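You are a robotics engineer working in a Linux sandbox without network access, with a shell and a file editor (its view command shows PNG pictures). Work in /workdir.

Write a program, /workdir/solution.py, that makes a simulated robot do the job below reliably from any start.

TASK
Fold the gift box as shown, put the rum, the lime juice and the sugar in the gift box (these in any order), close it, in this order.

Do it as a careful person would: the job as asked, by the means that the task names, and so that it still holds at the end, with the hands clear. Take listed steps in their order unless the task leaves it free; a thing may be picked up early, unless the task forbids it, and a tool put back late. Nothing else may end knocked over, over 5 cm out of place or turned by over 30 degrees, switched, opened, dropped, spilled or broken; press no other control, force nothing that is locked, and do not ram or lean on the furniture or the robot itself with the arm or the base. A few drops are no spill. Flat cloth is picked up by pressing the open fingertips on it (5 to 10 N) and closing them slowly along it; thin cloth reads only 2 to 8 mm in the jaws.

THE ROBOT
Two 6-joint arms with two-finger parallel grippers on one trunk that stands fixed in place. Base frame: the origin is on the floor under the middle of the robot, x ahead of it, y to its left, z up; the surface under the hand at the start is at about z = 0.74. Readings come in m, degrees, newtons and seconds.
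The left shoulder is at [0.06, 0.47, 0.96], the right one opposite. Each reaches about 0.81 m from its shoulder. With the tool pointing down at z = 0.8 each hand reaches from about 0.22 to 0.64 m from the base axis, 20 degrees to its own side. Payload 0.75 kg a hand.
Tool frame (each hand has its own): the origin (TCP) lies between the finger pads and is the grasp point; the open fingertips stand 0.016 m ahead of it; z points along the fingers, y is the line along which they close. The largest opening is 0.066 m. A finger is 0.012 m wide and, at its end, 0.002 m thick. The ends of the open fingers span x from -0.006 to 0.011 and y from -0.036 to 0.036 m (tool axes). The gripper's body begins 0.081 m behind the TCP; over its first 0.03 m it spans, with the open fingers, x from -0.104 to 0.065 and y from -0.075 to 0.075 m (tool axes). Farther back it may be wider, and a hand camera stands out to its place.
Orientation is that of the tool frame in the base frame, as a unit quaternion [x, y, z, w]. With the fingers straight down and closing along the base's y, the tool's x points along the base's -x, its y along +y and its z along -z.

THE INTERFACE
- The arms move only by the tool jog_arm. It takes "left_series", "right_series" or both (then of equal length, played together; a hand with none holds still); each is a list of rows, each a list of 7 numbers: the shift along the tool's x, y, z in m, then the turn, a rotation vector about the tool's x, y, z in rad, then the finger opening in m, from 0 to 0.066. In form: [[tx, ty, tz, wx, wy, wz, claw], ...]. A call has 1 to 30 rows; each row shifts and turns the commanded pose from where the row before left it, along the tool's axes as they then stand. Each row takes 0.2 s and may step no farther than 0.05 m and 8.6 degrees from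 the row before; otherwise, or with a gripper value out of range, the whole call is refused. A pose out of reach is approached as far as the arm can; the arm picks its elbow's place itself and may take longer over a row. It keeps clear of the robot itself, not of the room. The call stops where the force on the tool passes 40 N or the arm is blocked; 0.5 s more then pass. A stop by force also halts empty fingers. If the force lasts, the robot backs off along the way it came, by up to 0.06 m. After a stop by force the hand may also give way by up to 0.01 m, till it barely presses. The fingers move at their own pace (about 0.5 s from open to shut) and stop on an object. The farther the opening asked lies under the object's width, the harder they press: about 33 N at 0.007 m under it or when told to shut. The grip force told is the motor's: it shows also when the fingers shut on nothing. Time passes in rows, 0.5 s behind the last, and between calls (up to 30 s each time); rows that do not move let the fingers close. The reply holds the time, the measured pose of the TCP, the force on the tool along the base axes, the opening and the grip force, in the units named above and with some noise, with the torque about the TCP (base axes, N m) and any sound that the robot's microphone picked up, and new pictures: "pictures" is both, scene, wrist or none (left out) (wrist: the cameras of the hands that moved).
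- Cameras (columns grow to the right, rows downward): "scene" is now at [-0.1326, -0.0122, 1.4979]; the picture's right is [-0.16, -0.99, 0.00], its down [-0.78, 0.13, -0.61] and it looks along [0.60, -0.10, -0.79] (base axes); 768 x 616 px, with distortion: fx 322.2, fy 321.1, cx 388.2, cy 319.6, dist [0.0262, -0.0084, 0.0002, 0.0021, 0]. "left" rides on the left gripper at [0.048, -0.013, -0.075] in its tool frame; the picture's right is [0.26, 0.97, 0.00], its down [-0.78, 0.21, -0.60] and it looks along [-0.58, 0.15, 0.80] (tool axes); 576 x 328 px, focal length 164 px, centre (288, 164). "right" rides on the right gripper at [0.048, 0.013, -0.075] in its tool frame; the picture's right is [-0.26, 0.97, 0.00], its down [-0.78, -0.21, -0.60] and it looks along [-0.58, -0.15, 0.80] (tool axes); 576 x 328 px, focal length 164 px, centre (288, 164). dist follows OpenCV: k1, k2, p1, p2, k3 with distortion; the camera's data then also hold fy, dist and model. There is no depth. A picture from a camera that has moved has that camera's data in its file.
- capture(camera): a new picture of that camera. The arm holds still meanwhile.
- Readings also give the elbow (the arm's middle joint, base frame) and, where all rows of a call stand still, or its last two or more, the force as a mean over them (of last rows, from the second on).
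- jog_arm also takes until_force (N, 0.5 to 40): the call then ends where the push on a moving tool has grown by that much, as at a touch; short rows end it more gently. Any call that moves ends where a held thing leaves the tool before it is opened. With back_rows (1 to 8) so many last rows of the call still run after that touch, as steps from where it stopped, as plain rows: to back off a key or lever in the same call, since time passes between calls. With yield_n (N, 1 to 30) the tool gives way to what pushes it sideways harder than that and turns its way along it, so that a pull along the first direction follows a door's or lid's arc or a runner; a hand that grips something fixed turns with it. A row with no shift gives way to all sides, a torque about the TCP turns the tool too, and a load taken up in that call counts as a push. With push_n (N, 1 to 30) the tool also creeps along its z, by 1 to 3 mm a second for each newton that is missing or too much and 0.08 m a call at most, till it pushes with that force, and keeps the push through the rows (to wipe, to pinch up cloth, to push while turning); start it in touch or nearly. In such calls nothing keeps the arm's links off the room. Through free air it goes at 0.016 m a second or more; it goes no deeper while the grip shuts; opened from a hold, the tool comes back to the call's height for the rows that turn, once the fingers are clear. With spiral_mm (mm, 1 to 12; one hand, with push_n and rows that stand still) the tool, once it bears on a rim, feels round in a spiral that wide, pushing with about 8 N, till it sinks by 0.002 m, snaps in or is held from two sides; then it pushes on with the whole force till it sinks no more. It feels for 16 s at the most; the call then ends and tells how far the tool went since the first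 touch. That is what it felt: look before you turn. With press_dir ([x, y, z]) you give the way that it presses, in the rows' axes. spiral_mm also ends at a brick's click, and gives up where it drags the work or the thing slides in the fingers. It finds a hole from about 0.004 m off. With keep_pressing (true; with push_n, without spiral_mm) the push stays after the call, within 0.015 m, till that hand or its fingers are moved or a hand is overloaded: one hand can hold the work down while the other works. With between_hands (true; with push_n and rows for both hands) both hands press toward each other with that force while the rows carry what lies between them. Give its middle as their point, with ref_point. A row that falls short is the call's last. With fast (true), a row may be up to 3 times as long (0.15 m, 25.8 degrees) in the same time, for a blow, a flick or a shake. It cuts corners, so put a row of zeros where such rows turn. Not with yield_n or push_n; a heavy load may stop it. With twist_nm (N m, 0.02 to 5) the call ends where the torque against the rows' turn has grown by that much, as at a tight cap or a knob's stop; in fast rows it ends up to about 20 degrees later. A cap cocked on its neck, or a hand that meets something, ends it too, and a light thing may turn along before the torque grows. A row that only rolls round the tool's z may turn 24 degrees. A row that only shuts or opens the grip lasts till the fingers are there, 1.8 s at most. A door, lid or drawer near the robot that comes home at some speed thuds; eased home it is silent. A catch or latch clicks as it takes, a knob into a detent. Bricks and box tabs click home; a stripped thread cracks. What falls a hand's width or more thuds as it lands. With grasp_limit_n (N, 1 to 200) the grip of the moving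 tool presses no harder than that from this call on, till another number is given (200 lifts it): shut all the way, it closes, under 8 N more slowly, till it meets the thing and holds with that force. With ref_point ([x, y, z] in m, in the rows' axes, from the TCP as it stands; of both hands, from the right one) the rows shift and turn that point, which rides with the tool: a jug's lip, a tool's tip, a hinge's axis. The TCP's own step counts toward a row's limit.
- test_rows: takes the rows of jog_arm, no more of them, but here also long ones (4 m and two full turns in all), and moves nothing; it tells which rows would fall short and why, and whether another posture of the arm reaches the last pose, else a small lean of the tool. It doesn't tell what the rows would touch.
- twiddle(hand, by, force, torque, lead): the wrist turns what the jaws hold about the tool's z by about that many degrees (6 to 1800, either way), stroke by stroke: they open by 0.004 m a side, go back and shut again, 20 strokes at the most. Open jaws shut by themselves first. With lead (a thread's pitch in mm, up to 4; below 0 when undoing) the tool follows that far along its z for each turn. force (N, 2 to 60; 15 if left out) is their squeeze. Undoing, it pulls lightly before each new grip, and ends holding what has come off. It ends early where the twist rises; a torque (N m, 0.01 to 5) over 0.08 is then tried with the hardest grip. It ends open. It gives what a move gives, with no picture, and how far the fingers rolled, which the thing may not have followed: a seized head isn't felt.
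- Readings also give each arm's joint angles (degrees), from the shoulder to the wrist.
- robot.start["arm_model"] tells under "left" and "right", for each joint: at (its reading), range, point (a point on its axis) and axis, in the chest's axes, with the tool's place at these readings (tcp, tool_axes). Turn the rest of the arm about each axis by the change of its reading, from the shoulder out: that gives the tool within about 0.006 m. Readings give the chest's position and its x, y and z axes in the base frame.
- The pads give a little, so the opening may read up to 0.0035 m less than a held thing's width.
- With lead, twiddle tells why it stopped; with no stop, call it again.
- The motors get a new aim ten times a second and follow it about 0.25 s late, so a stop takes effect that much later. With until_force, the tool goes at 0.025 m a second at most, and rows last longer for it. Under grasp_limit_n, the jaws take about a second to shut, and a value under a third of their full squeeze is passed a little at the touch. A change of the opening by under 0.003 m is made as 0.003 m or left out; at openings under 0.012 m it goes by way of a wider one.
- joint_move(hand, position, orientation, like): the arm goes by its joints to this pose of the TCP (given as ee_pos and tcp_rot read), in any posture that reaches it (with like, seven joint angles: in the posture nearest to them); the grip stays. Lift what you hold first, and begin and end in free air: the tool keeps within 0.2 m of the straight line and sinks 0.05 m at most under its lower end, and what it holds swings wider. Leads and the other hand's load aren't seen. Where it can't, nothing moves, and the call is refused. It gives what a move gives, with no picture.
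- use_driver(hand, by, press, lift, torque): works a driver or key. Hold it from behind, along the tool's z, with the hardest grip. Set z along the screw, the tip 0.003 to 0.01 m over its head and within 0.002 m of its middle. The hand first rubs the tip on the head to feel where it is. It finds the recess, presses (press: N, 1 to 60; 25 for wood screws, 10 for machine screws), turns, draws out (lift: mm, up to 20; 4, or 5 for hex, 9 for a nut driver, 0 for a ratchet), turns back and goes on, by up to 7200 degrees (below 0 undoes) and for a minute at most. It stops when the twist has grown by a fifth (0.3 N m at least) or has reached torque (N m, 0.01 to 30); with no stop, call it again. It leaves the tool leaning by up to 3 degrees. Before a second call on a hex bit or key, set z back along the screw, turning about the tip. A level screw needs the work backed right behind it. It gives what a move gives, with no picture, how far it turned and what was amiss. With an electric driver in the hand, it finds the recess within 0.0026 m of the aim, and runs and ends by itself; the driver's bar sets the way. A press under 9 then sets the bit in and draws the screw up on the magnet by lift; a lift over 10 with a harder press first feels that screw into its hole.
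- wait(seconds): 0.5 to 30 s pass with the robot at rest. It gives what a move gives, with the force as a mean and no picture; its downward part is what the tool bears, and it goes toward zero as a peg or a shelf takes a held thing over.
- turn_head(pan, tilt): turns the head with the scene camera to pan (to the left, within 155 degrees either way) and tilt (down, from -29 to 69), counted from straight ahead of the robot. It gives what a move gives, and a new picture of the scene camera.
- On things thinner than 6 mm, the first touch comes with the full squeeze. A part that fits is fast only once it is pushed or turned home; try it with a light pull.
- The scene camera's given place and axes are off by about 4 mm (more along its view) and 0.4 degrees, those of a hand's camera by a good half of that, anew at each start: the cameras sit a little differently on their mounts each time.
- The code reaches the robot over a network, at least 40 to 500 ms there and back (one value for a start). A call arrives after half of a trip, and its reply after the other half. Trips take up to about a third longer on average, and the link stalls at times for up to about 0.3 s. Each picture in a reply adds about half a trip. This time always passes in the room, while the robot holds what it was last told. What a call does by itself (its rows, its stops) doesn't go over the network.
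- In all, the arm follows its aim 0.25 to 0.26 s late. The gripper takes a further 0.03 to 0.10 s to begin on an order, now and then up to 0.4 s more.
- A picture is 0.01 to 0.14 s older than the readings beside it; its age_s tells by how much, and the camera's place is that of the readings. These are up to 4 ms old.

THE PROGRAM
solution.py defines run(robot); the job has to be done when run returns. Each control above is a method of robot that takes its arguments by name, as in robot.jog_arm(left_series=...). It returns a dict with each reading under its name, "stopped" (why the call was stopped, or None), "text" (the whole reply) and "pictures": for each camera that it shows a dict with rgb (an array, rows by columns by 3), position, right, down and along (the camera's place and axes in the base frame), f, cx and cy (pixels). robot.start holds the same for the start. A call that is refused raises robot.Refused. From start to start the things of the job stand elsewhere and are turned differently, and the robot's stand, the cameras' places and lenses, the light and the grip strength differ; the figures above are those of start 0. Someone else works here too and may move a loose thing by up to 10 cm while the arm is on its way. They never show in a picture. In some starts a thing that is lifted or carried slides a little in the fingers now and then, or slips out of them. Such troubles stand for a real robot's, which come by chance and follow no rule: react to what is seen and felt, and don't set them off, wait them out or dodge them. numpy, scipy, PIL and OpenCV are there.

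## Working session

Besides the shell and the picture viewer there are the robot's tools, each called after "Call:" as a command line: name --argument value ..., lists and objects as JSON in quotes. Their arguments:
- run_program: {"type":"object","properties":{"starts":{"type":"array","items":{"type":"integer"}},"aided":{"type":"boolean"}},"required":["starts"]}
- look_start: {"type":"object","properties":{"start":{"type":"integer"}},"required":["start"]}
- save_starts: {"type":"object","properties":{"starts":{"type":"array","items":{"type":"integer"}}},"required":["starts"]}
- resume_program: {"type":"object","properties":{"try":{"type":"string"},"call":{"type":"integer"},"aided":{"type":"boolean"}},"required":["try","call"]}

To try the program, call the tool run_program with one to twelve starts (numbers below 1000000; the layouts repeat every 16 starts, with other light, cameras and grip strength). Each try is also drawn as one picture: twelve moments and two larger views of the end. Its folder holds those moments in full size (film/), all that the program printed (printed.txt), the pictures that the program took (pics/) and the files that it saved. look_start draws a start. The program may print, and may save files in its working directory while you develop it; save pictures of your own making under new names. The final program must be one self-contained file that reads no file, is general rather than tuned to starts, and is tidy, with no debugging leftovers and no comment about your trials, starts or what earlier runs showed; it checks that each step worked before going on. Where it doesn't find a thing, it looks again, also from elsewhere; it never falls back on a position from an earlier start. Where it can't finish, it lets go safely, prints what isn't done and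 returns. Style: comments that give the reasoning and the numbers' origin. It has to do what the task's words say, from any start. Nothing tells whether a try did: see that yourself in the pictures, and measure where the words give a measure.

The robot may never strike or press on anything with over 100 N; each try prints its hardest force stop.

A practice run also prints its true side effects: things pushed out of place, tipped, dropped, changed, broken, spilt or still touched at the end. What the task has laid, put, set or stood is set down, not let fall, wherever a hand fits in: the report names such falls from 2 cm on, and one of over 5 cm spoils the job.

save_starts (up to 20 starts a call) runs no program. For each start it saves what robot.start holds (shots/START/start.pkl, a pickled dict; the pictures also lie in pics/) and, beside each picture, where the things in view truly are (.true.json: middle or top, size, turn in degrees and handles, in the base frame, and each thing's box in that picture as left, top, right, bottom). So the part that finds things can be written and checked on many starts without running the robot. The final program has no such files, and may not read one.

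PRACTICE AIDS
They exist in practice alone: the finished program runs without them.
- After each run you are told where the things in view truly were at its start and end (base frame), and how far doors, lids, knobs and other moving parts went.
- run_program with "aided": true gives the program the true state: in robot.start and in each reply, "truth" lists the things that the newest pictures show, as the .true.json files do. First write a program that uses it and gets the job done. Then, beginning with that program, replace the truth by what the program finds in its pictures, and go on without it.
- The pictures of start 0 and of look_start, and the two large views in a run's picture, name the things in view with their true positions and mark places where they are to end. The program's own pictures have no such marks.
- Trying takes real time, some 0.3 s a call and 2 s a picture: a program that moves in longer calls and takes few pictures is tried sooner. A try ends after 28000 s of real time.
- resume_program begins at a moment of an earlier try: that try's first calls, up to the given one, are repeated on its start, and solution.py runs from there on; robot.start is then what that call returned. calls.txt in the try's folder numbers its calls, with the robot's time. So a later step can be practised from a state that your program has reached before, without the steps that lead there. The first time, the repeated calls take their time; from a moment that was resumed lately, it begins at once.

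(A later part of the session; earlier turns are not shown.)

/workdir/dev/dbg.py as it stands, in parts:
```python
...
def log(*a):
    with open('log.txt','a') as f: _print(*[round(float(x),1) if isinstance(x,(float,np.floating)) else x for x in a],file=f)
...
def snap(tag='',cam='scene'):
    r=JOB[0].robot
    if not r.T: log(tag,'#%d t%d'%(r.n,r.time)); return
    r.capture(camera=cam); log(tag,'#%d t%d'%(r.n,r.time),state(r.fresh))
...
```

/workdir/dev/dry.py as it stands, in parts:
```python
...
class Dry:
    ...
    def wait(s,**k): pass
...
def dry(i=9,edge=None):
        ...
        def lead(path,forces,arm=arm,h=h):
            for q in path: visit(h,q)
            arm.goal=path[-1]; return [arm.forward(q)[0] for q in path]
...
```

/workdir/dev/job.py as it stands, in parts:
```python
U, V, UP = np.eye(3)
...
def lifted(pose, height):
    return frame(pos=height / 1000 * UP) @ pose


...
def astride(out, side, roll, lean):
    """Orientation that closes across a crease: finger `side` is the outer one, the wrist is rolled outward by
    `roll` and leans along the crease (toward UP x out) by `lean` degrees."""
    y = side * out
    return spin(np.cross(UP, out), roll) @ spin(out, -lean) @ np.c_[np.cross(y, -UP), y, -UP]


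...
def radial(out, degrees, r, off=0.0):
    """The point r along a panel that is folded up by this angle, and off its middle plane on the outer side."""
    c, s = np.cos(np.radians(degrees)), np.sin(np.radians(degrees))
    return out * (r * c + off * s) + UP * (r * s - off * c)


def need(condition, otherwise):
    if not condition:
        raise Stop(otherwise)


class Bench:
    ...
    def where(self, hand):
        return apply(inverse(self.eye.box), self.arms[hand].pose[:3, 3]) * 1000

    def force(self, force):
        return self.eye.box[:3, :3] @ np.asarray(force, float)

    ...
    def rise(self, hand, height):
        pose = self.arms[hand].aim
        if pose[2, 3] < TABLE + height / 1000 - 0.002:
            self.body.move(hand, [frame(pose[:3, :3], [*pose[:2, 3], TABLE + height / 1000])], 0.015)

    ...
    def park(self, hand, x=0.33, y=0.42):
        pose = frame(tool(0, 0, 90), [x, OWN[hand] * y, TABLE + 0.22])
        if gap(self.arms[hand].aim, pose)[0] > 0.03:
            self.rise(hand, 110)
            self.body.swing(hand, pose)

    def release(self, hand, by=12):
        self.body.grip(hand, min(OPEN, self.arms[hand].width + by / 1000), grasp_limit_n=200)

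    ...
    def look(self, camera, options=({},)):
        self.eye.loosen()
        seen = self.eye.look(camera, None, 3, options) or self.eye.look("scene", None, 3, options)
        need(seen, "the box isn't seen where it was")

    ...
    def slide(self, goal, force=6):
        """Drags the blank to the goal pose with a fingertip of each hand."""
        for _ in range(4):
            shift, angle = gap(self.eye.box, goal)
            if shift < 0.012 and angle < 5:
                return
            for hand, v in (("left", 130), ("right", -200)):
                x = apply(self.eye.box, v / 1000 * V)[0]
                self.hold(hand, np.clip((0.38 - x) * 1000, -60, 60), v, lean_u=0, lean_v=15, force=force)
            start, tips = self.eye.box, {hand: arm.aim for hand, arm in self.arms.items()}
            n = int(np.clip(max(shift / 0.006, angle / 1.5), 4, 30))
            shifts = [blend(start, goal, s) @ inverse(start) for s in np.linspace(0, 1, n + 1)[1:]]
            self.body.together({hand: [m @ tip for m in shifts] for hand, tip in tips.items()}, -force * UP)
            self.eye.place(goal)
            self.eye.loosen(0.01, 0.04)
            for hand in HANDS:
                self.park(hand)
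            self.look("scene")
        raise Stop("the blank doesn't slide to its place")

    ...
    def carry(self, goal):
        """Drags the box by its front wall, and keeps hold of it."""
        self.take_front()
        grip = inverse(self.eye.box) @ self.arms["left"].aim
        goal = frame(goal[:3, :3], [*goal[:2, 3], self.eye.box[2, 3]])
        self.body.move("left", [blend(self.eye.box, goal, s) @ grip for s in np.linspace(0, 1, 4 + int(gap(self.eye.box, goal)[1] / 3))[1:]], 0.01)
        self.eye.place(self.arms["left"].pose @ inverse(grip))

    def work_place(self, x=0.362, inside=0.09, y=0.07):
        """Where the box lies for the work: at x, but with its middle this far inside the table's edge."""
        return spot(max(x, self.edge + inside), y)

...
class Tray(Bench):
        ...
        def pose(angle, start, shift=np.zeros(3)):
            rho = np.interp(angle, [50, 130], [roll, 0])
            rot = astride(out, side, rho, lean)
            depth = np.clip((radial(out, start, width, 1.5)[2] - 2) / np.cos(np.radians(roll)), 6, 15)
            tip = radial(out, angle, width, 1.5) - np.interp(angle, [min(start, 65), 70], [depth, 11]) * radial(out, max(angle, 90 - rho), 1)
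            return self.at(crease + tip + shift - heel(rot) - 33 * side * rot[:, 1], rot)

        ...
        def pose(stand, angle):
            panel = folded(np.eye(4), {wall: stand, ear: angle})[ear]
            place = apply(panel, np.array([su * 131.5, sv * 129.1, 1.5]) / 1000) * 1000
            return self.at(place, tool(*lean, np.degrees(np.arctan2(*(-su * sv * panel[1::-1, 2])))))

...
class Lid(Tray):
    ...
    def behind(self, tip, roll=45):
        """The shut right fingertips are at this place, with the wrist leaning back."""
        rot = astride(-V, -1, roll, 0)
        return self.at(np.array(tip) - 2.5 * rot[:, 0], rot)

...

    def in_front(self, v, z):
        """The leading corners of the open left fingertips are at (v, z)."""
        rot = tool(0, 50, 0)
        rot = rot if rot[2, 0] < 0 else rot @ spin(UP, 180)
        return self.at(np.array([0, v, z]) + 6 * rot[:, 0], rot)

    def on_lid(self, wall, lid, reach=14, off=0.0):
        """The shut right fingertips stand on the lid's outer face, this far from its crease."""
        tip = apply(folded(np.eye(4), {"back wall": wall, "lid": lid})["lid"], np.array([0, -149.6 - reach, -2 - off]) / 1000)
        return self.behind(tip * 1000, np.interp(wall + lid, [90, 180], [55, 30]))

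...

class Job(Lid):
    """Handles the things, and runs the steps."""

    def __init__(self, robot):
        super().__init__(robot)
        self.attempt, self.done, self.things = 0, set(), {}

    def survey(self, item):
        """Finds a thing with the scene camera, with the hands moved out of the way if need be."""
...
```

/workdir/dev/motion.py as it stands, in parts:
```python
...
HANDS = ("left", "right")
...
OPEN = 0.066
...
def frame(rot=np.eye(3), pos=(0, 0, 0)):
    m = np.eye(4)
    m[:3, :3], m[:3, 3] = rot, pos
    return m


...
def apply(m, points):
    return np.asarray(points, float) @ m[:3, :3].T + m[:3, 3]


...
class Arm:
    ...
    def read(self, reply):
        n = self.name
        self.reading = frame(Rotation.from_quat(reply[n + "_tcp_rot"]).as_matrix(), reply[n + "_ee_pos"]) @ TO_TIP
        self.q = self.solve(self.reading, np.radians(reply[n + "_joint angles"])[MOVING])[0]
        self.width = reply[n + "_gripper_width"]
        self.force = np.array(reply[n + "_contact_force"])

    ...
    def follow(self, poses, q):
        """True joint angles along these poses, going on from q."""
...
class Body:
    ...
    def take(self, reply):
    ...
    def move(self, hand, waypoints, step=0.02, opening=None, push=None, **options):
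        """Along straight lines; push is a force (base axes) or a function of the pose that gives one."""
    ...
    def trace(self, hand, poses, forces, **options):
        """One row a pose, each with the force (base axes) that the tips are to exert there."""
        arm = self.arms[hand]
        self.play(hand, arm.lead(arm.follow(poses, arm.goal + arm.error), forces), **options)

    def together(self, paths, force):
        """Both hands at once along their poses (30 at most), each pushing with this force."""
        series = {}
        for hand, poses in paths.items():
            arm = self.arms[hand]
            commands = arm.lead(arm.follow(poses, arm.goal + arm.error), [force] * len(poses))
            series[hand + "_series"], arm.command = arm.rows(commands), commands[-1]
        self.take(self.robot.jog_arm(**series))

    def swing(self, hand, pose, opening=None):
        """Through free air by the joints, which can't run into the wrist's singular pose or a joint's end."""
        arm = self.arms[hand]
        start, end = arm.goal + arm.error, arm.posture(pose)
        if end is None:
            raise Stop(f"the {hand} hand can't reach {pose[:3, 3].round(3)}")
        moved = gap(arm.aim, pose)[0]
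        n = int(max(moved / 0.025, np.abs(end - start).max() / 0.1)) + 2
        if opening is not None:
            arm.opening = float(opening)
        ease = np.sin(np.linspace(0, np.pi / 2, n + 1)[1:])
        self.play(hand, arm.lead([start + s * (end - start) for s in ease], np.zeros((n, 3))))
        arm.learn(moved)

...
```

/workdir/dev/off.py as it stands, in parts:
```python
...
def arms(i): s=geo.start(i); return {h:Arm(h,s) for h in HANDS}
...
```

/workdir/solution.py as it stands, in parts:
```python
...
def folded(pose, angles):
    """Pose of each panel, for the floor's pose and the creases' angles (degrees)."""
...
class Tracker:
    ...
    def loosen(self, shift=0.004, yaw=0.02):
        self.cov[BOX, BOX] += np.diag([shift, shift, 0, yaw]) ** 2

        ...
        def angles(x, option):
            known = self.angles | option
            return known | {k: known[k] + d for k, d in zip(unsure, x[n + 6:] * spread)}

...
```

```bash
cd /workdir; cat dev/items.py dev/dbg.py dev/run.py dev/mk.sh dev/pick.py dev/replay.py dev/dry.py
```

```text
def strip(half, v0, v1):
    return mirrored([(half, v0), (half, v1)])


class Item:
    """A thing that lies flat. Its axes: x across, y along it toward the cap; all sizes in mm.

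    parts are convex outlines, marks are (outline, value) on the top; feature maps colours to about 1 on the thing."""

    def __init__(self, name, size, parts, marks, feature, least, place):
        self.name, self.parts, self.marks, self.feature = name, parts, marks, feature
        self.width, self.length, self.height = size
        self.least = least
        self.place = frame(turn([0, 0, np.pi]), [place[0] / 1000, place[1] / 1000, BOARD])
        self.corners = np.array([(x / 1000, y / 1000, 0) for outline in parts for x, y in outline])

    def templates(self, yaw, slant, cell):
        """(Expected feature, where it counts) for the outline and for the marks, in the plane of the top, where
        the foot shows shifted by slant (m)."""
        half = int((self.length / 2 + 35) / 1000 / cell)

        def drawn(outlines, shifts):
            image = np.zeros((8 * half + 4,) * 2, np.float32)
            for outline in outlines:
                points = np.array(outline) / 1000 @ turn([0, 0, yaw])[:2, :2].T
                corners = np.vstack([points + s for s in shifts])[:, ::-1] / cell * 4 + 4 * half + 1.5
                cv2.fillConvexPoly(image, cv2.convexHull(np.round(corners).astype(np.int32)), 1)
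            return cv2.GaussianBlur(cv2.resize(image, (2 * half + 1,) * 2, interpolation=cv2.INTER_AREA), (0, 0), 0.0013 / cell)

        disc = lambda r: cv2.getStructuringElement(cv2.MORPH_ELLIPSE, (2 * round(r / cell) + 1,) * 2)
        whole, marks = drawn(self.parts, [0, slant]), drawn(self.marks, [0])
        pairs = [(whole, cv2.dilate(whole, disc(0.012)) * (1 - cv2.dilate(marks, disc(0.002))))]
        return pairs + [(1 - marks, cv2.erode(drawn(self.parts[:1], [0]), disc(0.002)))] * bool(self.marks)

    def match(self, view, camera, middle, reach, cell, yaws, floor):
        """Correlates the plan view round a place with the thing's looks: the best score and turn for each cell, and the cells."""
        top = floor + self.height / 1000
        steps = [np.arange(-round(r / cell), round(r / cell) + 1) * cell for r in np.add(reach, self.length / 2000 + 0.035)]
        grid = np.stack(np.meshgrid(*steps, indexing="ij"), -1) + middle
        points = apply(inverse(camera), np.dstack([grid, np.full(grid.shape[:2], top)]))
        pixels = view.pixels(points)
        seen = view.inside(pixels) & (points[..., 2] > 0.02)
        rgb = view.colours(pixels)
        usual = np.median(rgb[seen], 0) if seen.any() else np.ones(3)
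        # The robot's parts are dark and wider than a label's stripe.
        dark = (rgb.max(2) < 0.45 * usual.max()) & (np.ptp(rgb, axis=2) < 25)
        seen &= cv2.morphologyEx(dark.astype(np.uint8), cv2.MORPH_OPEN, np.ones((round(0.012 / cell),) * 2)) == 0
        image, seen = (self.feature(rgb + 4, usual + 4) * seen).astype(np.float32), seen.astype(np.float32)
        slant = (camera[:2, 3] - middle) * (top - floor) / (camera[2, 3] - floor)
        total = lambda a, kernel: cv2.matchTemplate(a, kernel.astype(np.float32), cv2.TM_CCORR)

        def likeness(looks, counts):
            n = total(seen, counts) + 1
            mean, expected = total(image, counts) / n, total(seen, counts * looks) / n
            spread = (total(image ** 2, counts) / n - mean ** 2).clip(0) + 0.1 ** 2
            spread *= (total(seen, counts * looks ** 2) / n - expected ** 2).clip(0.03)
            return (total(image, counts * looks) / n - mean * expected) / np.sqrt(spread) * np.minimum(1, 1.3 * n / counts.sum())

        scores = np.array([[likeness(*pair) for pair in self.templates(yaw, slant, cell)] for yaw in yaws]).clip(0)
        scores = scores.prod(1) ** (1 / scores.shape[1])
        half = (len(grid) - scores.shape[1]) // 2
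        return scores, grid[half:-half, half:-half]

    def refine(self, view, camera, pose, floor=TABLE):
        """Best score and pose near this one, or near this one turned end for end."""
        best = []
        for start in yaw_of(pose) + np.array([0, np.pi]):
            place, yaw = pose[:2, 3], start
            for reach, cell, step in ((0.016, 0.002, 5.0), (0.004, 0.001, 1.5)):
                yaws = yaw + np.radians(step) * np.arange(-3, 4)
                scores, grid = self.match(view, camera, place, (reach, reach), cell, yaws, floor)
                k, i, j = np.unravel_index(scores.argmax(), scores.shape)
                place, yaw = grid[i, j], yaws[k]
            best.append((float(scores.max()), frame(turn([0, 0, yaw]), [*place, floor])))
        return max(best, key=lambda found: found[0])

    def find(self, view, camera, middle, reach, floor=TABLE):
        """Best score and pose within reach (x, y) of a place."""
        yaws = np.radians(np.arange(0, 360, 15))
        scores, grid = self.match(view, camera, np.array(middle), reach, CELL, yaws, floor)
        peaks, found = scores.max(0), []
        for _ in range(3):
            cell = np.unravel_index(peaks.argmax(), peaks.shape)
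            found.append(self.refine(view, camera, frame(turn([0, 0, yaws[scores[(..., *cell)].argmax()]]), [*grid[cell], floor]), floor))
            peaks[np.linalg.norm(grid - grid[cell], axis=2) < 0.04] = -1
            if found[-1][0] > 0.8:
                break
        return max(found, key=lambda found: found[0])


def yaw_of(pose):
    return np.arctan2(pose[1, 0], pose[0, 0])


def whiteness(rgb, usual):
    return np.clip(np.log(rgb.min(-1) / usual.min()) / 0.4, -2, 2)


def greenness(rgb, usual):
    green = lambda c: (2 * c[..., 1] - c[..., 0] - c[..., 2]) / c.sum(-1)
    return np.clip((green(rgb) - green(usual) - 0.05) / 0.2, 0, 1)


def blueness(rgb, usual):
    return np.clip((tint_of(usual) - tint_of(rgb) - 0.06) / 0.15, 0, 1)


RUM = Item("rum", (52, 125, 22), [mirrored([(26, -62.5), (26, 25), (10, 43)]), strip(9, 43, 62.5)],
           [strip(20, 11.5, 17.5), strip(20, -56.5, -50.5)], whiteness, 0.56, (44, 14))
LIME = Item("lime juice", (44, 105, 20), [mirrored([(22, -52.5), (22, 17), (9, 33)]), strip(9, 33, 52.5)],
            [strip(16, -43, 1)], greenness, 0.5, (-46, 24))
SUGAR = Item("sugar", (50, 70, 22), [strip(25, -35, 35)], [], blueness, 0.66, (-5, -55))
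ITEMS = (SUGAR, LIME, RUM)

import pickle,sys,traceback
np.set_printoptions(precision=1,suppress=True,linewidth=200)
SHORT={'front wall':'FW','wall top':'WT','inner wall':'IW','left front ear':'fFE','right front ear':'nFE','left back ear':'fBE','right back ear':'nBE','lid flap':'FL','left side':'fS','right side':'nS','left lid wing':'fW','right lid wing':'nW','lid':'LID','back wall':'BW'}
MINE={'FW':'front wall','WT':'wall top','IW':'inner wall','fFE':'far front ear','nFE':'near front ear','fBE':'far back ear','nBE':'near back ear','FL':'flap','fS':'far side','nS':'near side','fW':'far wing','nW':'near wing','LID':'lid','BW':'back wall'}
SAID={}; _print=print; LOG=[]; JOB=[]
def log(*a):
    with open('log.txt','a') as f: _print(*[round(float(x),1) if isinstance(x,(float,np.floating)) else x for x in a],file=f)
def print(*a): _print(*[str(x)[:110] for x in a]); log('!!',*a)
class Spy:
    """counts calls, keeps the newest truth"""
    def __init__(s,robot,n=0): s._r=robot; s.start=robot.start; s.Refused=robot.Refused; s.n=n; s.T={}; s.fresh={}; s.time=0; s.note(robot.start)
    def note(s,reply):
        t=reply.get('truth') or []; s.time=reply.get('time',s.time)
        if isinstance(t,dict): t=t['things']
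        if reply.get('pictures'):
            s.fresh={x['name']:x for x in t}
            if 'gift box back wall' not in s.fresh and 'gift box lid' in s.fresh and 'gift box' in s.fresh:
                p=apply(inverse(true_box(s.fresh)),s.fresh['gift box lid']['pivot'])*1000
                s.fresh['gift box back wall']={'now':float(np.degrees(np.arctan2(p[2]-1.5,-96.7-p[1])))}
            s.T.update(s.fresh)
    def __getattr__(s,k):
        f=getattr(s._r,k)
        def call(**kw):
            s.n+=1; r=f(**kw); s.note(r)
            if r.get('heard'): log('      SOUND',s.n,r['heard'])
            if r.get('stopped'): log('      STOP',s.n,r['stopped'][:90])
            for key in r:
                if 'out of reach' in key or 'short' in key: log('      REACH',s.n,key[:80],str(r[key])[:150])
            return r
        return call
def true_box(T):
    b=T['gift box']; a=np.radians((b['yaw']+360)%360-180)
    return frame(turn([0,0,a]),[b['centre'][0],b['centre'][1],TABLE])
def state(T):
    now={s:round(T['gift box '+n]['now']) for n,s in SHORT.items() if 'gift box '+n in T}
    for n in ('gift box','rum','lime juice','sugar'):
        if n in T: b=T[n]; now[n.split()[-1] if n=='gift box' else n.split()[0]]='(%d %d %d y%d t%d)'%(*[round(1000*c) for c in b['centre']],(b['yaw']+(360 if n=='gift box' else 180))%360-180,b['tilt'])
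    new={k:v for k,v in now.items() if (SAID.get(k)!=v if isinstance(v,str) else abs(SAID.get(k,0)-v)>1)}; SAID.update(new); return ' '.join('%s%s'%kv for kv in new.items())
def truth_angles(T): return {MINE[s]:T['gift box '+n]['now'] for n,s in SHORT.items() if 'gift box '+n in T}
def wrong(eye,T):
    t=truth_angles(T); return ' '.join('%s %.0f/%.0f'%(s,eye.angles[n],t[n]) for s,n in MINE.items() if n in t and abs(eye.angles[n]-t[n])>(2.5 if s[1]=='S' else 5))
def snap(tag='',cam='scene'):
    r=JOB[0].robot
    if not r.T: log(tag,'#%d t%d'%(r.n,r.time)); return
    r.capture(camera=cam); log(tag,'#%d t%d'%(r.n,r.time),state(r.fresh))
def overlay(view,poses):
    im=view.rgb.clip(0,255).astype(np.uint8).copy()
    n,pl,px,nr=silhouette(view,poses); o=find_edges(view,px,nr,3) if len(px) else []
    for p,k in zip(px,o): cv2.circle(im,tuple((p+.5).astype(int)),1,(0,0,255) if abs(k)<1.2 else (255,0,0),-1)
    return im
def checkpoint(i,job):
    def dump(o): return {k:v for k,v in o.__dict__.items() if k not in ('body','eye','arms','robot','shown','things')}
    pickle.dump(dict(i=i,n=job.robot.n,T=job.robot.T,things={k.name:v for k,v in job.things.items()},job=dump(job),eye=dump(job.eye),body=dump(job.body),arms={h:dump(a) for h,a in job.arms.items()}),open('ck_%s.pkl'%i,'wb'))
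def restore(robot,blob):
    import base64,zlib
    ds=[pickle.loads(zlib.decompress(base64.b64decode(b))) for b in blob]
    d=min(ds,key=lambda d:sum(np.linalg.norm((d['arms'][h]['reading']@inverse(TO_TIP))[:3,3]-robot.start[h+'_ee_pos']) for h in HANDS)); r=Spy(robot,d['n']); r.T={**d['T'],**r.T}
    def make(c,v): o=c.__new__(c); o.__dict__.update(v); return o
    body=make(Body,d['body']); body.arms={h:make(Arm,v) for h,v in d['arms'].items()}; body.robot=r
    eye=make(Tracker,d['eye']); eye.body=body; job=make(Job,d['job']); job.body=body; job.eye=eye; job.arms=body.arms; job.robot=r
    job.things={it:d['things'][it.name] for it in ITEMS if it.name in d['things']}
    for k,v in FRESH.items(): job.__dict__.setdefault(k,v)
    return job,d['i']
FRESH={}
TRIES=5
_look=Tracker.look
LOOKS=[]
def spy_look(self,name,view=None,tries=1,options=({},)):
    view=view or self.capture(name); r=self.body.robot
    rec=dict(pos=view.pose[:3,3],mean=view.rgb.mean(),n=r.n,name=name,state=self.state.copy(),cov=self.cov.copy(),angles=dict(self.angles),unsure=dict(self.unsure),options=options,tries=tries,T=dict(r.fresh),arms={h:(a.q.copy(),a.reading.copy(),a.width) for h,a in self.body.arms.items()})
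    ok=_look(self,name,view,tries,options); LOOKS.append(rec)
    e=''
    if 'gift box' in r.fresh: d=inverse(true_box(r.fresh))@self.box; e='err %s %.1f'%(d[:2,3]*1000,np.degrees(yaw_of(d)))
    log('      look #%d'%r.n,*self.last,e,'|',state(r.fresh),'| est/true',wrong(self,r.fresh))
    return ok
Tracker.look=spy_look
def watch(cls,name,cam='scene'):
    f=getattr(cls,name)
    def g(self,*a,**k):
        out=f(self,*a,**k); snap('   after %s %s'%(name,' '.join(getattr(x,'name',str(x)) for x in a if isinstance(x,(int,str,Item)))),cam); return out
    setattr(cls,name,g)
_refine=Item.refine
def spy_refine(self,view,camera,pose,floor=TABLE):
    s,p=_refine(self,view,camera,pose,floor)
    if s>0.4: log('      item',self.name,'%.2f'%s,p[:2,3]*1000,np.degrees(yaw_of(p)))
    return s,p
Item.refine=spy_refine
_holds=Bench.holds
def spy_holds(self,hand,a,b):
    log('      width',hand,self.arms[hand].width*1000); return _holds(self,hand,a,b)
Bench.holds=spy_holds
_withdraw=Bench.withdraw
def spy_withdraw(self):
    snap('   FAILED')
    for h in HANDS:
        if self.arms[h].pose[2,3]<TABLE+0.2: snap('   FAILED '+h,h)
    _withdraw(self)
Bench.withdraw=spy_withdraw
def drive(robot,until=99,blob=None,skip=()):
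    job,i0=restore(robot,blob) if blob else (Job(Spy(robot)),0); JOB.append(job)
    try:
        for i,(name,action) in enumerate(job.steps()):
            if i<i0 or i>until or i in skip: continue
            log('==',i,name); ok=job.do(name,action,TRIES); snap('   end'); checkpoint(i+1,job)
            if not ok: print('GAVE UP',i,name); break
    finally:
        pickle.dump(LOOKS,open('looks.pkl','wb'))
    return job
for n in ('pinch','sweep','tuck_ear','pick','set_down','slide','press_lid','lift_lid'): watch(Job,n)
def run(robot):
    drive(robot,UNTIL,BLOB)
# usage: mk.sh until [checkpoint rundir-prefix ...]
cd /workdir; cat dev/motion.py dev/vision.py dev/items.py dev/job.py dev/dbg.py dev/run.py > solution.py
python3 - "$@" <<'PY'
import sys,glob,base64,zlib,pickle,ast
blob=[]
for r in sys.argv[3:]:
  for f in sorted(glob.glob('/workdir/runs/%s/ck_%s.pkl'%(r,sys.argv[2]))):
    raw=open(f,'rb').read(); blob.append(base64.b64encode(zlib.compress(raw)).decode()); print(f.split('/')[3],'call',pickle.loads(raw)['n'])
open('/workdir/solution.py','a').write('\nUNTIL=%s\nBLOB=%r\n'%(sys.argv[1],blob)); ast.parse(open('/workdir/solution.py').read())
PY
python3 -c "import runpy; runpy.run_path(\"/workdir/solution.py\")" && python3 -m pyflakes solution.py 2>/dev/null | grep -i undefined
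import sys,glob,re
from PIL import Image,ImageDraw
# usage: pick.py cols run:call run:call ...   (call numbers as in calls.txt; run:all for every picture)
cols=int(sys.argv[1]); ims=[]
def table(r):
    d=glob.glob('/workdir/runs/%s*'%r.split('/')[0])[int(r.split('/')[1]) if '/' in r else 0]; pics=sorted(glob.glob(d+'/pics/*.png'),key=lambda f:int(f.split('/')[-1].split('_')[0]))
    calls=[int(re.match(r'\s*(\d+)',l).group(1)) for l in open(d+'/calls.txt') if re.match(r'\s*\d+',l) and ('capture' in l or 'turn_head' in l)]
    n=min(len(pics),len(calls)); return dict(zip(calls[-n:],pics[-n:]))
for a in sys.argv[2:]:
    r,i=a.split(':'); t=table(r)
    for c in (t if i=='all' else map(int,i.split(','))):
        f=t[c]; im=Image.open(f).convert('RGB')
        im=im.crop((150,170,620,438)).resize((576,328),Image.LANCZOS) if 'scene' in f else im.rotate(180)
        ImageDraw.Draw(im).text((3,3),'%s:%d'%(r,c),fill=(255,0,0),font_size=16); ims.append(im)
W=Image.new('RGB',(576*cols,328*((len(ims)+cols-1)//cols)))
for k,im in enumerate(ims): W.paste(im,(576*(k%cols),328*(k//cols)))
W.save('/tmp/a.png')
"""offline re-run of logged looks"""
import sys,glob,pickle,json,numpy as np
sys.path.insert(0,'/workdir/dev')
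exec(''.join(open('/workdir/dev/%s.py'%n).read() for n in ('motion','vision','job','dbg')))
Tracker.look=_look
import geo
class Fake: pass
def looks(run):
    d=glob.glob('/workdir/runs/%s*'%run)[0]; L=pickle.load(open(d+'/looks.pkl','rb'))
    pics=sorted(glob.glob(d+'/pics/*.png')); out=[]
    for r in L:
        best=None
        for f in pics:
            if r['name'] not in f.split('/')[-1]: continue
            p=json.load(open(f.replace('.png','.json')))
            if 'pos' in r: e=np.linalg.norm(np.array(p['position'])-r['pos'])+abs(cv2.imread(f).mean()-r['mean'])
            elif r['name']=='scene': e=0
            else: e=abs(np.linalg.norm(apply(inverse(r['arms'][r['name']][1]),p['position'])-[.048,-.013*OWN[r['name']],-.091]))
            if best is None or e<best[0]: best=(e,f)
        r['file']=best[1]; out.append(r)
    return out
def tracker(r):
    rb=Fake(); rb.start=geo.start(9); b=Body(rb)
    for h,(q,reading,w) in r['arms'].items(): b.arms[h].q=q; b.arms[h].reading=reading; b.arms[h].width=w
    t=Tracker(b); t.state=r['state'].copy(); t.cov=r['cov'].copy(); t.angles=dict(r['angles']); t.unsure=dict(r['unsure'])
    return t,View(geo.load(r['file']))
"""kinematic dry run: prints reach margins and clearances of each step"""
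import sys,pickle,json,glob,numpy as np
exec(''.join(open('/workdir/dev/%s.py'%n).read() for n in ('motion','vision','items','job')))
OFF=sum(len(open('/workdir/dev/%s.py'%n).read().split('\n'))-1 for n in ('motion','vision','items'))
from scipy.spatial import cKDTree
log=snap=lambda *a:None
_need=need
def need(c,m):
    if 'edge slipped' not in m: _need(c,m)
np.set_printoptions(precision=1,suppress=True,linewidth=200)
def boxpts(x,y,z,n=4): return np.array(np.meshgrid(np.linspace(*x,n),np.linspace(*y,n),np.linspace(*z,n))).reshape(3,-1).T
HANDPTS=np.vstack([boxpts((-22,22),(-75,75),(-120,-81),6),boxpts((35,60),(-25,25),(-100,-72)),boxpts((-108,-50),(-30,30),(-135,-81)),boxpts((-28,28),(-28,28),(-230,-120),5)])/1000-[0,0,TIP]
class Dry:
    class Refused(Exception): pass
    def __init__(s,i): s.start=pickle.load(open('/workdir/shots/%d/start.pkl'%i,'rb')); s.stat={}
    def wait(s,**k): pass
    def turn_head(s,**k): pass
def truth(i):
    T={}
    for f in glob.glob('/workdir/shots/%d/pics/*.true.json'%i):
        t=json.load(open(f)); T.update({x['name']:x for x in (t['things'] if isinstance(t,dict) else t)})
    return T
def dry(i=9,edge=None):
    j=Job(Dry(i)); T=truth(i); t=T['gift box']; j.eye.place(spot(*t['centre'][:2],t['yaw']-180)); b=j.body; st=j.robot.stat
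    j.edge=edge or (0.296 if i==2 else 0.23); j.things={it:spot(*T[it.name]['centre'][:2],T[it.name]['yaw']) for it in ITEMS}; j.shifts=[]
    W={}
    def low(k,v):
        if v<st.get(k,9e9):
            st[k]=v; f=sys._getframe(); names=[]
            while f: 
                if f.f_code.co_filename=='<string>' and f.f_code.co_name not in ('move','trace','swing','<lambda>','<listcomp>'): names.append('%s:%d'%(f.f_code.co_name,f.f_lineno-OFF))
                f=f.f_back
            W[k]='/'.join(names[:2])
    def visit(hand,q):
        arm=b.arms[hand]; arm.q=q; pose=arm.forward(q)[0]; P=apply(pose,HANDPTS)
        o=b.arms['right' if hand=='left' else 'left']; O=apply(o.pose,HANDPTS)
        low('hands',1000*cKDTree(O).query(P)[0].min()); low('table',1000*(P[:,2].min()-TABLE))
        low('plate',1000*np.maximum(P[:,0]-.175,P[:,2]-.838).min()); low('-card',-1000*(P[:,0]-.58*(P[:,2]-TABLE)).max())
        low('straight',np.degrees(q[2])); low('J5',abs(np.degrees(q[4]))); low('limit',np.degrees(np.minimum(q-arm.limits[:,0],arm.limits[:,1]-q).min()))
        if j.eye.angles['back wall']>20 and j.check_lid:
            F=folded(j.eye.box,j.eye.angles); L=np.vstack([apply(F[n],PANELS[n].rim[::2,0]) for n in ('lid','flap','far wing','near wing')]+[apply(F['lid'],boxpts((-.087,.087),(-.33,-.15),(0,0),10))])
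            pts=arm.forward(q)[2]; fore=pts[2]+np.linspace(0,1,20)[:,None]*(pts[4]-pts[2])
            low('lid',1000*min(cKDTree(L).query(P)[0].min(),cKDTree(L).query(fore)[0].min()-0.04))
    j.check_lid=True
    for h,arm in b.arms.items():
        def lead(path,forces,arm=arm,h=h):
            for q in path: visit(h,q)
            arm.goal=path[-1]; return [arm.forward(q)[0] for q in path]
        arm.lead=lead; arm.learn=lambda m:None
    def play(hand,commands,**k): b.arms[hand].command=commands[-1]; b.arms[hand].width=0.059 if k.get('grasp_limit_n')==15 else b.arms[hand].opening; b.clicks+=1
    b.play=play
    def look(name,view=None,tries=1,options=({},)):
        if len(options)>1:
            k=list(options[0])
            if len(options)==6: j.eye.angles.update(options[2] if j.eye.angles[k[0]]<14 else options[5]); return True
            j.eye.angles.update(options[0] if len(k)>1 else options[1] if k[0].endswith('ear') else options[-1])
        return True
    j.eye.look=look; j.eye.capture=lambda n:None; j.eye.camera=lambda *a:None; j.survey=lambda it:[j.park(h) for h in HANDS]
    j.holds=lambda hand,a,c:(a,c) not in ((-1,1),) or b.arms[hand].opening==0
    Item.refine=lambda self,v,c,pose,floor=0:(0.9,pose)
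    b.together=lambda paths,f:[b.trace(h,p,[f]*len(p)) for h,p in paths.items()]
    sh=j.shift
    def shift(it): sh(it); j.shifts.append(it.name[0])
    j.shift=shift
    for h in HANDS: j.park(h)
    def do(name,f,quiet=False):
        st.clear()
        try: f(); r=''
        except Stop as e: r=str(e)
        if not quiet or r: print('%-26s'%name,' '.join('%s %.0f'%kv+('[%s]'%W[kv[0]] if kv[1]<{'hands':20,'table':5,'plate':5,'limit':22,'straight':20,'J5':12,'lid':10}.get(kv[0],-999) else '') for kv in st.items()),r)
        return dict(st)
    j.dry=do
    return j
if __name__=='__main__':
    for i in map(int,sys.argv[1:]):
        j=dry(i); print('start',i)
        for name,f in j.steps()[2:]: j.dry(name,f)
        print(j.shifts)
```

```bash
cd /workdir; for s in 3 4 6 7 8 10; do echo "#### $s"; sed -n '/== 21/,$p' runs/090_start$s/log.txt | cut -c1-220 | head -40; done; echo "### 089"; sed -n '/== 21/,$p' runs/089_start5/log.txt | cut -c1-220
```

```text
#### 3
== 21 close the box
      width left 59.7
      look #778 left 56 69 1.3 True err [ 0.6 -2.2] 0.4 |  | est/true LID 43/37
      width left 8.2
      look #787 left 213 289 2.5 True err [-0.1  0.4] -0.4 | BW44 box(362 69 741 y1 t0) rum(402 84 754 y-179 t0) lime(315 95 753 y-180 t0) sugar(358 10 754 y1 t0) | est/true LID 42/36
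      look #790 right 79 148 0.8 True err [-1.6  0.9] -0.2 |  | est/true 
   after press_lid  #794 t1777 fBE89 nBE89 LID80 BW86
   after press_lid  #799 t1796 fBE94 nBE94 FL89 fW98 LID91 BW91 lime(314 95 753 y-180 t0) sugar(358 11 754 y1 t0)
      look #808 scene 326 341 0.8 True err [0.4 3.2] 0.1 | BW89 box(362 68 741 y1 t0) rum(401 84 754 y-179 t0) lime(314 94 753 y-180 t0) sugar(358 10 754 y1 t0) | est/true FL 80/88
   end #809 t1828 
#### 4
== 21 close the box
      width left 58.5
      look #599 left 50 60 1.4 True err [-1.9  2.3] 0.0 |  | est/true fBE 100/86
      width left 8.4
      look #608 left 221 291 1.4 True err [-3.9 -0.5] 0.6 | box(366 73 741 y0 t0) rum(409 88 754 y-179 t0) lime(322 84 753 y-176 t0) sugar(365 12 754 y1 t0) | est/true fBE 100/86
      look #611 right 62 130 1.2 True err [-2.3 -2.7] 0.7 |  | est/true fBE 100/86
   after press_lid  #615 t1327 fBE89 nBE94 LID62 BW84 lime(322 85 753 y-176 t0) sugar(365 13 754 y1 t0)
   after press_lid  #620 t1345 fBE99 nBE100 FL75 LID79 BW91 rum(409 89 754 y-179 t0) lime(323 85 753 y-176 t0) sugar(365 14 754 y0 t0)
      look #629 scene 368 391 1.2 True err [-4.   1.8] 0.7 | LID46 BW51 box(367 73 741 y0 t0) rum(409 88 754 y-179 t0) sugar(365 13 754 y1 t0) | est/true 
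!! close the box: the lid doesn't stay shut
   FAILED #630 t1376 
      look #637 scene 369 391 0.5 True err [-4.   1.9] 0.6 |  | est/true 
      width left 66.0
      look #639 left 46 83 0.8 True err [-4.5 -0.5] 0.7 | fBE86 | est/true fBE 100/86
      width left 8.4
      look #647 left 186 275 1.0 True err [-4.  -0.4] -0.2 | nBE92 rum(410 88 754 y-180 t0) lime(324 84 753 y-177 t0) sugar(365 13 754 y0 t0) | est/true fBE 100/86 nBE 100/92
      look #650 right 70 155 1.4 True err [-2.5 -3.4] -0.0 |  | est/true fBE 100/86 nBE 100/92
   after press_lid  #654 t1428 fBE89 nBE90 LID61 BW83 box(367 73 741 y-1 t0) rum(410 89 754 y-180 t0) lime(323 85 753 y-177 t0) sugar(364 14 754 y0 t0)
   after press_lid  #659 t1446 fBE97 nBE98 LID79 BW91 rum(410 88 754 y-180 t0) sugar(364 13 754 y-1 t0)
      look #668 scene 369 388 1.5 True err [-3.9  2.2] -0.3 | LID46 BW52 box(367 72 741 y0 t0) lime(323 84 753 y-177 t0) sugar(365 13 754 y0 t0) | est/true 
!! close the box: the lid doesn't stay shut
   FAILED #669 t1476 
      look #676 scene 368 388 0.5 True err [-4.   2.3] -0.3 |  | est/true 
      width left 66.0
      look #678 left 45 82 0.7 True err [-4.   0.2] -0.2 | fBE86 | est/true fBE 100/86
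      width left 8.4
      look #686 left 192 280 0.8 True err [-4.8 -0.4] 0.4 | nBE92 BW50 box(367 73 741 y-1 t0) rum(410 89 754 y179 t0) lime(323 86 753 y-177 t0) sugar(364 14 754 y-1 t0) | est/true fBE 100/86 nBE 100/92
      look #689 right 106 209 1.1 True err [-3.4 -4.1] 0.6 |  | est/true fBE 100/86 nBE 100/92
   after press_lid  #693 t1529 fBE89 nBE90 LID61 BW83 box(366 73 741 y-1 t0) rum(409 90 754 y179 t0) lime(322 87 753 y-178 t0) sugar(363 15 754 y-1 t0)
   after press_lid  #698 t1547 fBE94 nBE96 fW97 LID79 BW91 box(366 72 741 y-1 t0) rum(409 89 754 y179 t0) lime(322 86 753 y-178 t0) sugar(362 14 754 y-1 t0)
      look #707 scene 375 386 1.5 True err [-3.9  1.4] 0.3 | FL73 LID46 BW51 lime(322 85 753 y-177 t0) sugar(363 13 754 y-1 t0) | est/true 
!! close the box: the lid doesn't stay shut
   FAILED #708 t1577 
   end #714 t1586 
!! GAVE UP 21 close the box
#### 6
== 21 close the box
      width left 59.5
      look #601 left 55 57 1.0 True err [-2.9  4.4] 0.6 |  | est/true 
      width left 8.3
      look #610 left 219 280 1.6 True err [-4.4 -1.5] 0.1 | LID32 BW42 box(372 71 741 y1 t0) rum(413 84 754 y-179 t0) lime(327 99 753 y-179 t0) sugar(367 13 754 y4 t0) | est/true 
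      look #613 right 86 143 1.0 True err [-5.8 -1.2] 0.8 |  | est/true 
   after press_lid  #617 t1277 fBE89 nBE89 LID81 BW87 sugar(367 12 754 y4 t0)
   after press_lid  #622 t1294 fBE118 nBE118 FL74 LID79 BW91 box(373 71 741 y1 t0) rum(415 83 754 y-179 t0) lime(329 99 753 y-179 t0) sugar(369 12 754 y4 t0)
      look #631 scene 326 401 1.7 True err [-4.1 -0.7] 0.6 | nBE98 LID37 BW48 box(374 71 741 y1 t0) rum(416 84 754 y-179 t0) | est/true LID 82/37 BW 95/48
   end #632 t1323 
#### 7
== 21 close the box
      width left 59.4
      look #594 left 45 49 0.6 True err [-1.1  1.5] 0.1 |  | est/true 
      width left 8.3
      look #603 left 217 276 1.6 True err [-1.4 -0.8] -0.1 | BW36 box(365 71 741 y1 t0) rum(410 78 754 y-176 t0) lime(322 96 753 y-179 t0) sugar(360 18 754 y-179 t0) | est/true 
      look #606 right 34 106 0.7 False err [-1.4 -0.8] -0.1 | LID24 | est/true 
      look #607 scene 393 404 0.8 True err [-1.1  1.1] -0.3 |  | est/true 
   after press_lid  #611 t1368 fBE89 nBE89 LID73 BW86 box(365 71 741 y0 t0) rum(409 79 754 y-176 t0) lime(321 97 753 y-180 t0) sugar(359 19 754 y-179 t0)
   after press_lid  #616 t1387 fBE112 nBE112 LID78 BW91 box(364 72 741 y0 t0) lime(321 98 753 y-180 t0) sugar(358 19 754 y-179 t0)
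      look #625 scene 270 332 1.6 True err [-0.9  1.8] 0.4 | FL74 LID37 BW48 sugar(358 20 754 y-179 t0) | est/true LID 85/37 BW 93/48
   end #626 t1418 
#### 8
== 21 close the box
      width left 59.4
      look #557 left 45 47 1.7 True err [-2.9  0.7] 0.2 |  | est/true 
      width left 8.3
      look #566 left 238 282 1.2 True err [ 0.4 -0.1] -0.3 | LID33 box(366 71 741 y1 t0) rum(408 87 754 y-179 t0) lime(322 91 753 y-177 t0) sugar(362 16 754 y3 t0) | est/true 
      look #569 right 83 152 0.8 True err [ 0.2 -1.6] -0.1 |  | est/true 
   after press_lid  #573 t1133 fBE89 nBE89 LID76 BW86
   after press_lid  #578 t1150 fBE94 nBE93 FL89 fW95 LID91 BW91 rum(407 87 754 y-179 t0) sugar(361 16 754 y3 t0)
      look #587 scene 309 327 0.5 True err [-0.3 -0.2] 0.2 | BW88 box(366 70 741 y1 t0) rum(407 86 754 y-179 t0) sugar(362 15 754 y3 t0) | est/true FL 76/88
   end #588 t1179 
#### 10
== 21 close the box
      width left 59.5
      look #821 left 59 65 0.9 True err [-3.9 -4. ] -0.4 |  | est/true 
      width left 8.3
      look #830 left 226 293 1.2 True err [ 4.2 -3.4] -0.8 | BW44 box(359 68 741 y2 t0) rum(400 85 754 y-178 t0) lime(311 97 753 y-178 t0) sugar(357 12 754 y1 t0) | est/true 
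      look #833 right 83 154 0.6 True err [ 3.7 -2.3] -0.5 |  | est/true 
   after press_lid  #837 t1574 fBE89 nBE89 FL77 LID80 BW87
      STOP 838 stopped in row 23 (left hand): the force on the tool passed its limit at 40 N (the reading
!! close the box: stopped in row 23 (left hand): the force on the tool passed its limit at 40 N (the readings are from after the stop); the commanded pose is now the measured one
   FAILED #839 t1579 box(360 68 741 y2 t0) rum(401 85 754 y-178 t0) lime(312 97 753 y-178 t0) sugar(358 11 754 y1 t0)
   FAILED left #840 t1579 
   FAILED right #841 t1579 
      look #850 scene 396 426 0.9 True err [ 4.6 -1.2] -0.7 | LID35 BW45 box(360 67 741 y2 t0) rum(401 84 754 y-178 t0) lime(312 96 753 y-178 t0) sugar(358 10 754 y1 t0) | est/true nBE 100/89
      width left 66.0
      look #852 left 52 78 0.5 True err [ 4.6 -2.9] -0.6 |  | est/true fBE 100/89 nBE 100/89
      width left 8.3
      look #860 left 225 298 1.1 True err [ 4.7 -3.9] -0.5 | box(357 71 741 y0 t0) rum(399 87 754 y-180 t0) lime(310 101 753 y-180 t0) sugar(353 14 754 y-1 t0) | est/true fBE 100/89 nBE 100/89
      look #863 right 85 152 0.8 True err [ 3.8 -2.4] -0.2 | box(357 70 741 y0 t0) | est/true fBE 100/89 nBE 100/89
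   after press_lid  #867 t1635 LID80 BW87 rum(398 87 754 y-180 t0)
      STOP 870 stopped in row 30 (right hand): the force on the tool passed its limit at 40 N (the readin
!! close the box: stopped in row 30 (right hand): the force on the tool passed its limit at 40 N (the readings are from after the stop); the commanded pose is now the measured one
   FAILED #871 t1650 fBE100 nBE100 FL70 LID78 box(358 70 741 y0 t0) rum(400 86 754 y-180 t0) lime(311 100 753 y-180 t0) sugar(354 13 754 y-1 t0)
   FAILED left #872 t1650 
   FAILED right #873 t1650 
      look #882 scene 400 423 2.5 True err [ 4.5 -0.8] -0.4 | nBE92 LID37 BW48 | est/true nBE 100/92 FL 78/70
      width left 66.0
      look #884 left 55 80 0.6 True err [ 4.5 -2.7] -0.4 | fBE92 | est/true fBE 100/92 nBE 100/92
      width left 8.3
      look #892 left 227 302 1.7 True err [ 4.9 -3.8] -0.7 | box(358 71 741 y0 t0) rum(400 87 754 y-180 t0) lime(312 101 753 y-180 t0) sugar(354 14 754 y-1 t0) | est/true fBE 100/92 nBE 100/92
      look #895 right 85 156 0.9 True err [ 4.7 -2.8] -0.6 | box(358 70 741 y0 t0) rum(400 86 754 y-180 t0) | est/true fBE 100/92 nBE 100/92
   after press_lid  #899 t1706 fBE89 nBE89 FL68 fW94 LID83 BW87 box(358 69 741 y-1 t0) sugar(354 13 754 y-1 t0)
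      STOP 902 stopped in row 26 (right hand): the force on the tool passed its limit at 40 N (the readin
!! close the box: stopped in row 26 (right hand): the force on the tool passed its limit at 40 N (the readings are from after the stop); the commanded pose is now the measured one
   FAILED #903 t1721 FW91 WT82 fBE118 nBE118 nW93 LID81 BW91 box(360 64 741 y-1 t0) rum(402 80 754 y179 t0) lime(314 95 753 y179 t0) sugar(355 8 754 y-2 t0)
   FAILED left #904 t1721 
   FAILED right #905 t1721 
   end #913 t1737 nBE94 LID37 BW46 box(360 63 741 y-1 t0) rum(402 79 754 y179 t0) sugar(355 7 754 y-2 t0)
!! GAVE UP 21 close the box
### 089
== 21 close the box
      width left 59.4
      look #597 left 52 56 1.6 True err [ 3.2 -3.2] 0.8 |  | est/true 
      width left 8.4
      look #606 left 208 290 1.2 True err [1.  3.1] 0.2 | box(365 62 741 y1 t0) rum(408 75 754 y-179 t0) lime(320 88 753 y-179 t0) sugar(359 2 754 y1 t0) | est/true 
      look #609 right 79 147 0.6 True err [1.2 6.5] 1.3 | LID34 BW44 box(365 59 741 y0 t0) rum(408 72 754 y-179 t0) lime(321 86 753 y-179 t0) sugar(359 0 754 y0 t0) | est/true 
   after press_lid  #613 t1261 fBE89 nBE89 FL79 LID80 BW86 box(365 58 741 y0 t0) rum(408 72 754 y-180 t0) sugar(359 -1 754 y0 t0)
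   after press_lid  #618 t1278 fBE94 nBE94 FL89 LID91 BW91 box(365 60 741 y0 t0) rum(407 73 754 y-180 t0) lime(320 87 753 y-179 t0) sugar(358 1 754 y0 t0)
      look #627 scene 264 292 2.3 True err [2.9 6.1] 1.0 | BW88 lime(321 87 753 y-179 t0) sugar(359 1 754 y0 t0) | est/true nBE 100/93 FL 77/88
   end #628 t1307 
```

```bash
cd /workdir; ls runs/090_start4 runs/090_start4/film; ls runs | tail -30; tail -30 runs/090_start4/calls.txt | cut -c1-200
```

```text
runs/090_start4:
calls.txt
ck_1.pkl
ck_10.pkl
ck_11.pkl
ck_12.pkl
ck_13.pkl
ck_14.pkl
ck_15.pkl
ck_16.pkl
ck_17.pkl
ck_18.pkl
ck_19.pkl
ck_2.pkl
ck_20.pkl
ck_21.pkl
ck_22.pkl
ck_3.pkl
ck_4.pkl
ck_5.pkl
ck_6.pkl
ck_7.pkl
ck_8.pkl
ck_9.pkl
film
film.png
log.txt
looks.pkl
pics
printed.txt
solution.py

runs/090_start4/film:
00_0s.png
01_276s.png
02_592s.png
03_840s.png
04_1057s.png
05_1130s.png
06_1224s.png
07_1386s.png
08_1447s.png
09_1487s.png
10_1578s.png
11_1587s.png
078_start9
079_start0
079_start2
079_start5
079_start9
080_start0
080_start5
081_start0
081_start2
081_start9
082_start9
083_start9
084_start9
085_start0
085_start5
085_start9
086_start0
086_start5
086_start9
087_start0
088_start0
089_start5
090_start1
090_start10
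090_start2
090_start3
090_start4
090_start6
090_start7
090_start8
685 1509.3 s jog_arm
686 1509.6 s capture
687 1513.2 s jog_arm
688 1517.8 s jog_arm
689 1518.0 s capture
690 1521.0 s jog_arm
691 1527.8 s jog_arm
692 1529.8 s jog_arm
693 1530.1 s capture
694 1535.4 s jog_arm
695 1538.8 s jog_arm
696 1545.6 s jog_arm
697 1547.5 s jog_arm
698 1547.7 s capture
699 1549.4 s jog_arm
700 1551.4 s jog_arm
701 1553.5 s jog_arm
702 1555.3 s jog_arm
703 1556.9 s jog_arm
704 1562.9 s jog_arm
705 1567.0 s jog_arm
706 1577.8 s wait
707 1578.0 s capture
708 1578.7 s capture
709 1580.4 s jog_arm
710 1581.8 s jog_arm
711 1583.1 s jog_arm
712 1584.8 s jog_arm
713 1586.2 s jog_arm
714 1586.5 s capture
```

```bash
cd /workdir; python3 - <<'EOF'
import re
p='dev/motion.py'; s=open(p).read()
old=s[s.index('    def together(self'):s.index('    def swing(self')]
new='''    def together(self, **paths):
        """Both hands at once; each path is that hand's poses (30 at most) and the forces to exert there."""
        series = {}
        for hand, (poses, forces) in paths.items():
            arm = self.arms[hand]
            commands = arm.lead(arm.follow(poses, arm.goal + arm.error), forces)
            series[hand + "_series"], arm.command = arm.rows(commands), commands[-1]
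        self.take(self.robot.jog_arm(**series))

'''
s=s.replace(old,new); open(p,'w').write(s)
p='dev/job.py'; s=open(p).read()
s=s.replace('self.body.together({hand: [m @ tip for m in shifts] for hand, tip in tips.items()}, -force * UP)','self.body.together(**{hand: ([m @ tip for m in shifts], [-force * UP] * n) for hand, tip in tips.items()})')
old=s[s.index('    def in_front(self'):s.index('class Job(Lid)')]
new='''    def on_lid(self, wall, lid, reach=12, off=0.0):
        """The shut right fingertips stand on the lid's outer face, this far from its crease."""
        tip = apply(folded(np.eye(4), {"back wall": wall, "lid": lid})["lid"], np.array([0, -149.6 - reach, -2 - off]) / 1000)
        return self.behind(tip * 1000, np.interp(wall + lid, [90, 180], [55, 30]))

    def lid_push(self, stations):
        """The right hand's path through stations: angles of back wall and lid, push forward and down (N)."""
        return [self.on_lid(wall, lid) for wall, lid, _, _ in stations], [self.force(ahead * V - down * UP) for _, _, ahead, down in stations]

    def close(self):
        body = self.body
        self.carry(self.work_place())
        self.release("left", 30)
        self.rise("left", 90)

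        def corner(gape, reach, roll, opening):
            rot = astride(V, 1, roll - gape, 0)
            tip = np.array([0, -100.4, 54.3]) + radial(V, gape, reach, -1.5) - 2.5 * rot[:, 0]
            return box @ frame(rot, (tip + opening / 2 * rot[:, 1]) / 1000)

        box = self.eye.box
        body.swing("left", corner(9, 228, 45, 0), 0)
        self.eye.loosen(0.005, 0.05)
        self.look("left")
        box = self.eye.box
        body.move("left", [corner(-4, 212, 40, 0), corner(-4, 200.5, 40, 0)], 0.008)
        now = lambda: (self.eye.angles["back wall"], self.eye.angles["lid"])
        body.swing("right", lifted(self.on_lid(*now(), off=60), 30), 0)
        self.look("right")
        wall, lid = now()
        body.move("right", [self.on_lid(wall, lid, off=10)], 0.01)
        pushed = (86, 52, 2, 3)
        body.trace("right", *self.lid_push(np.vstack([np.linspace((wall, lid, 0, 0), (85, lid, 2, 0), 14), np.linspace((85, lid, 2, 0), pushed, 6)])))
        snap('      raised'); log('        ', self.where("right"))
        body.move("left", [corner(gape, 228, 38, 0) for gape in (0, 18, 36, 56)], 0.02)
        snap('      left up')
        body.move("left", [corner(56, 156, 38, 66)], opening=OPEN)
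        last = (56, 156, 38, 66)
        for grip, back, down, push, rows in (((22, 156, 38, 66), 0, 0.5, (86, 72, 2, 4), 14), ((19, 146, 42, 39), 3, 1, (87, 74, 4, 5), 6),
                                             ((9, 146, 42, 39), 3, 2, (88, 83, 5, 6), 10), ((8, 146, 20, 45), 0, 2, (88, 84, 4, 8), 6),
                                             ((6, 150, 6, 60), 0, 3, (88, 86, 4, 8), 4), ((-1, 153, -1, 60), 0, 8, (90, 91, 7, 10), 10)):
            self.arms["left"].opening = grip[3] / 1000
            body.together(left=([corner(*step) for step in np.linspace(last, grip, rows + 1)[1:]], [self.force(-back * V - down * UP)] * rows),
                          right=self.lid_push(np.linspace(pushed, push, rows + 1)[1:]))
            last, pushed = grip, push
            snap('      %s' % (grip,)); log('        ', self.where("left"), self.where("right"), self.arms["left"].force, self.arms["right"].force)
            need(self.arms["left"].pose[2, 3] < corner(*grip)[2, 3] + 0.012, "the lid doesn't go down")
        body.move("right", [self.on_lid(90, 90)] * 3, push=-3 * UP)
        body.move("right", [self.on_lid(90, 90, off=10)], 0.002)
        body.move("right", [self.on_lid(90, 90, -30, 60)], 0.01)
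        snap('      right off')
        body.move("left", [corner(0, 153, 0, 60), corner(4, 153, 4, 60)], 0.002)
        for hand in HANDS:
            self.park(hand)
        snap('      parked')
        self.robot.wait(seconds=10)
        self.look("scene", [{"back wall": wall, "lid": lid} for wall, lid in ((89, 91), (86, 75), (55, 42), (47, 36))])
        need(self.eye.angles["back wall"] + self.eye.angles["lid"] > 175, "the lid doesn't stay shut")


'''
s=s.replace(old,new); open(p,'w').write(s)
p='dev/dbg.py'; s=open(p).read()
s=s.replace("'press_lid',",""); open(p,'w').write(s)
p='dev/dry.py'; s=open(p).read()
s=s.replace("b.together=lambda paths,f:[b.trace(h,p,[f]*len(p)) for h,p in paths.items()]","b.together=lambda **paths:[b.trace(h,[p[0][k]],[p[1][k]]) for k in range(len(paths['left'][0])) for h,p in paths.items()]"); open(p,'w').write(s)
p='dev/replay.py'; s=open(p).read()
s=s.replace("('motion','vision','job','dbg')","('motion','vision','items','job','dbg')"); open(p,'w').write(s)
EOF
python3 dev/dry.py 9 2 | grep -i -e close -e start; sh dev/mk.sh 21 21 '090_*'; echo "TRIES=1" >> solution.py
```

```text
start 9
close the box              hands 65 table 46 plate 17 -card -425 straight 43 J5 31 limit 14[close:619] lid 1[close:617] 
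start 2
close the box              hands 65 table 46 plate 41 -card -449 straight 32 J5 33 limit 10[close:619] lid 1[close:617] 
090_start10 call 818
090_start3 call 775
090_start4 call 595
090_start6 call 597
090_start7 call 590
090_start8 call 554Traceback (most recent call last):
  File "<string>", line 1, in <module>
    import runpy; runpy.run_path("/workdir/solution.py")
                  ~~~~~~~~~~~~~~^^^^^^^^^^^^^^^^^^^^^^^^
  File "<frozen runpy>", line 294, in run_path
  File "<frozen runpy>", line 98, in _run_module_code
  File "<frozen runpy>", line 88, in _run_code
  File "/workdir/solution.py", line 1649, in <module>
    for n in ('pinch','sweep','tuck_ear','pick','set_down','slide','press_lid','lift_lid'): watch(Job,n)
                                                                                            ~~~~~^^^^^^^
  File "/workdir/solution.py", line 1618, in watch
    f=getattr(cls,name)
AttributeError: type object 'Job' has no attribute 'press_lid'. Did you mean: 'press_ridge'?
```

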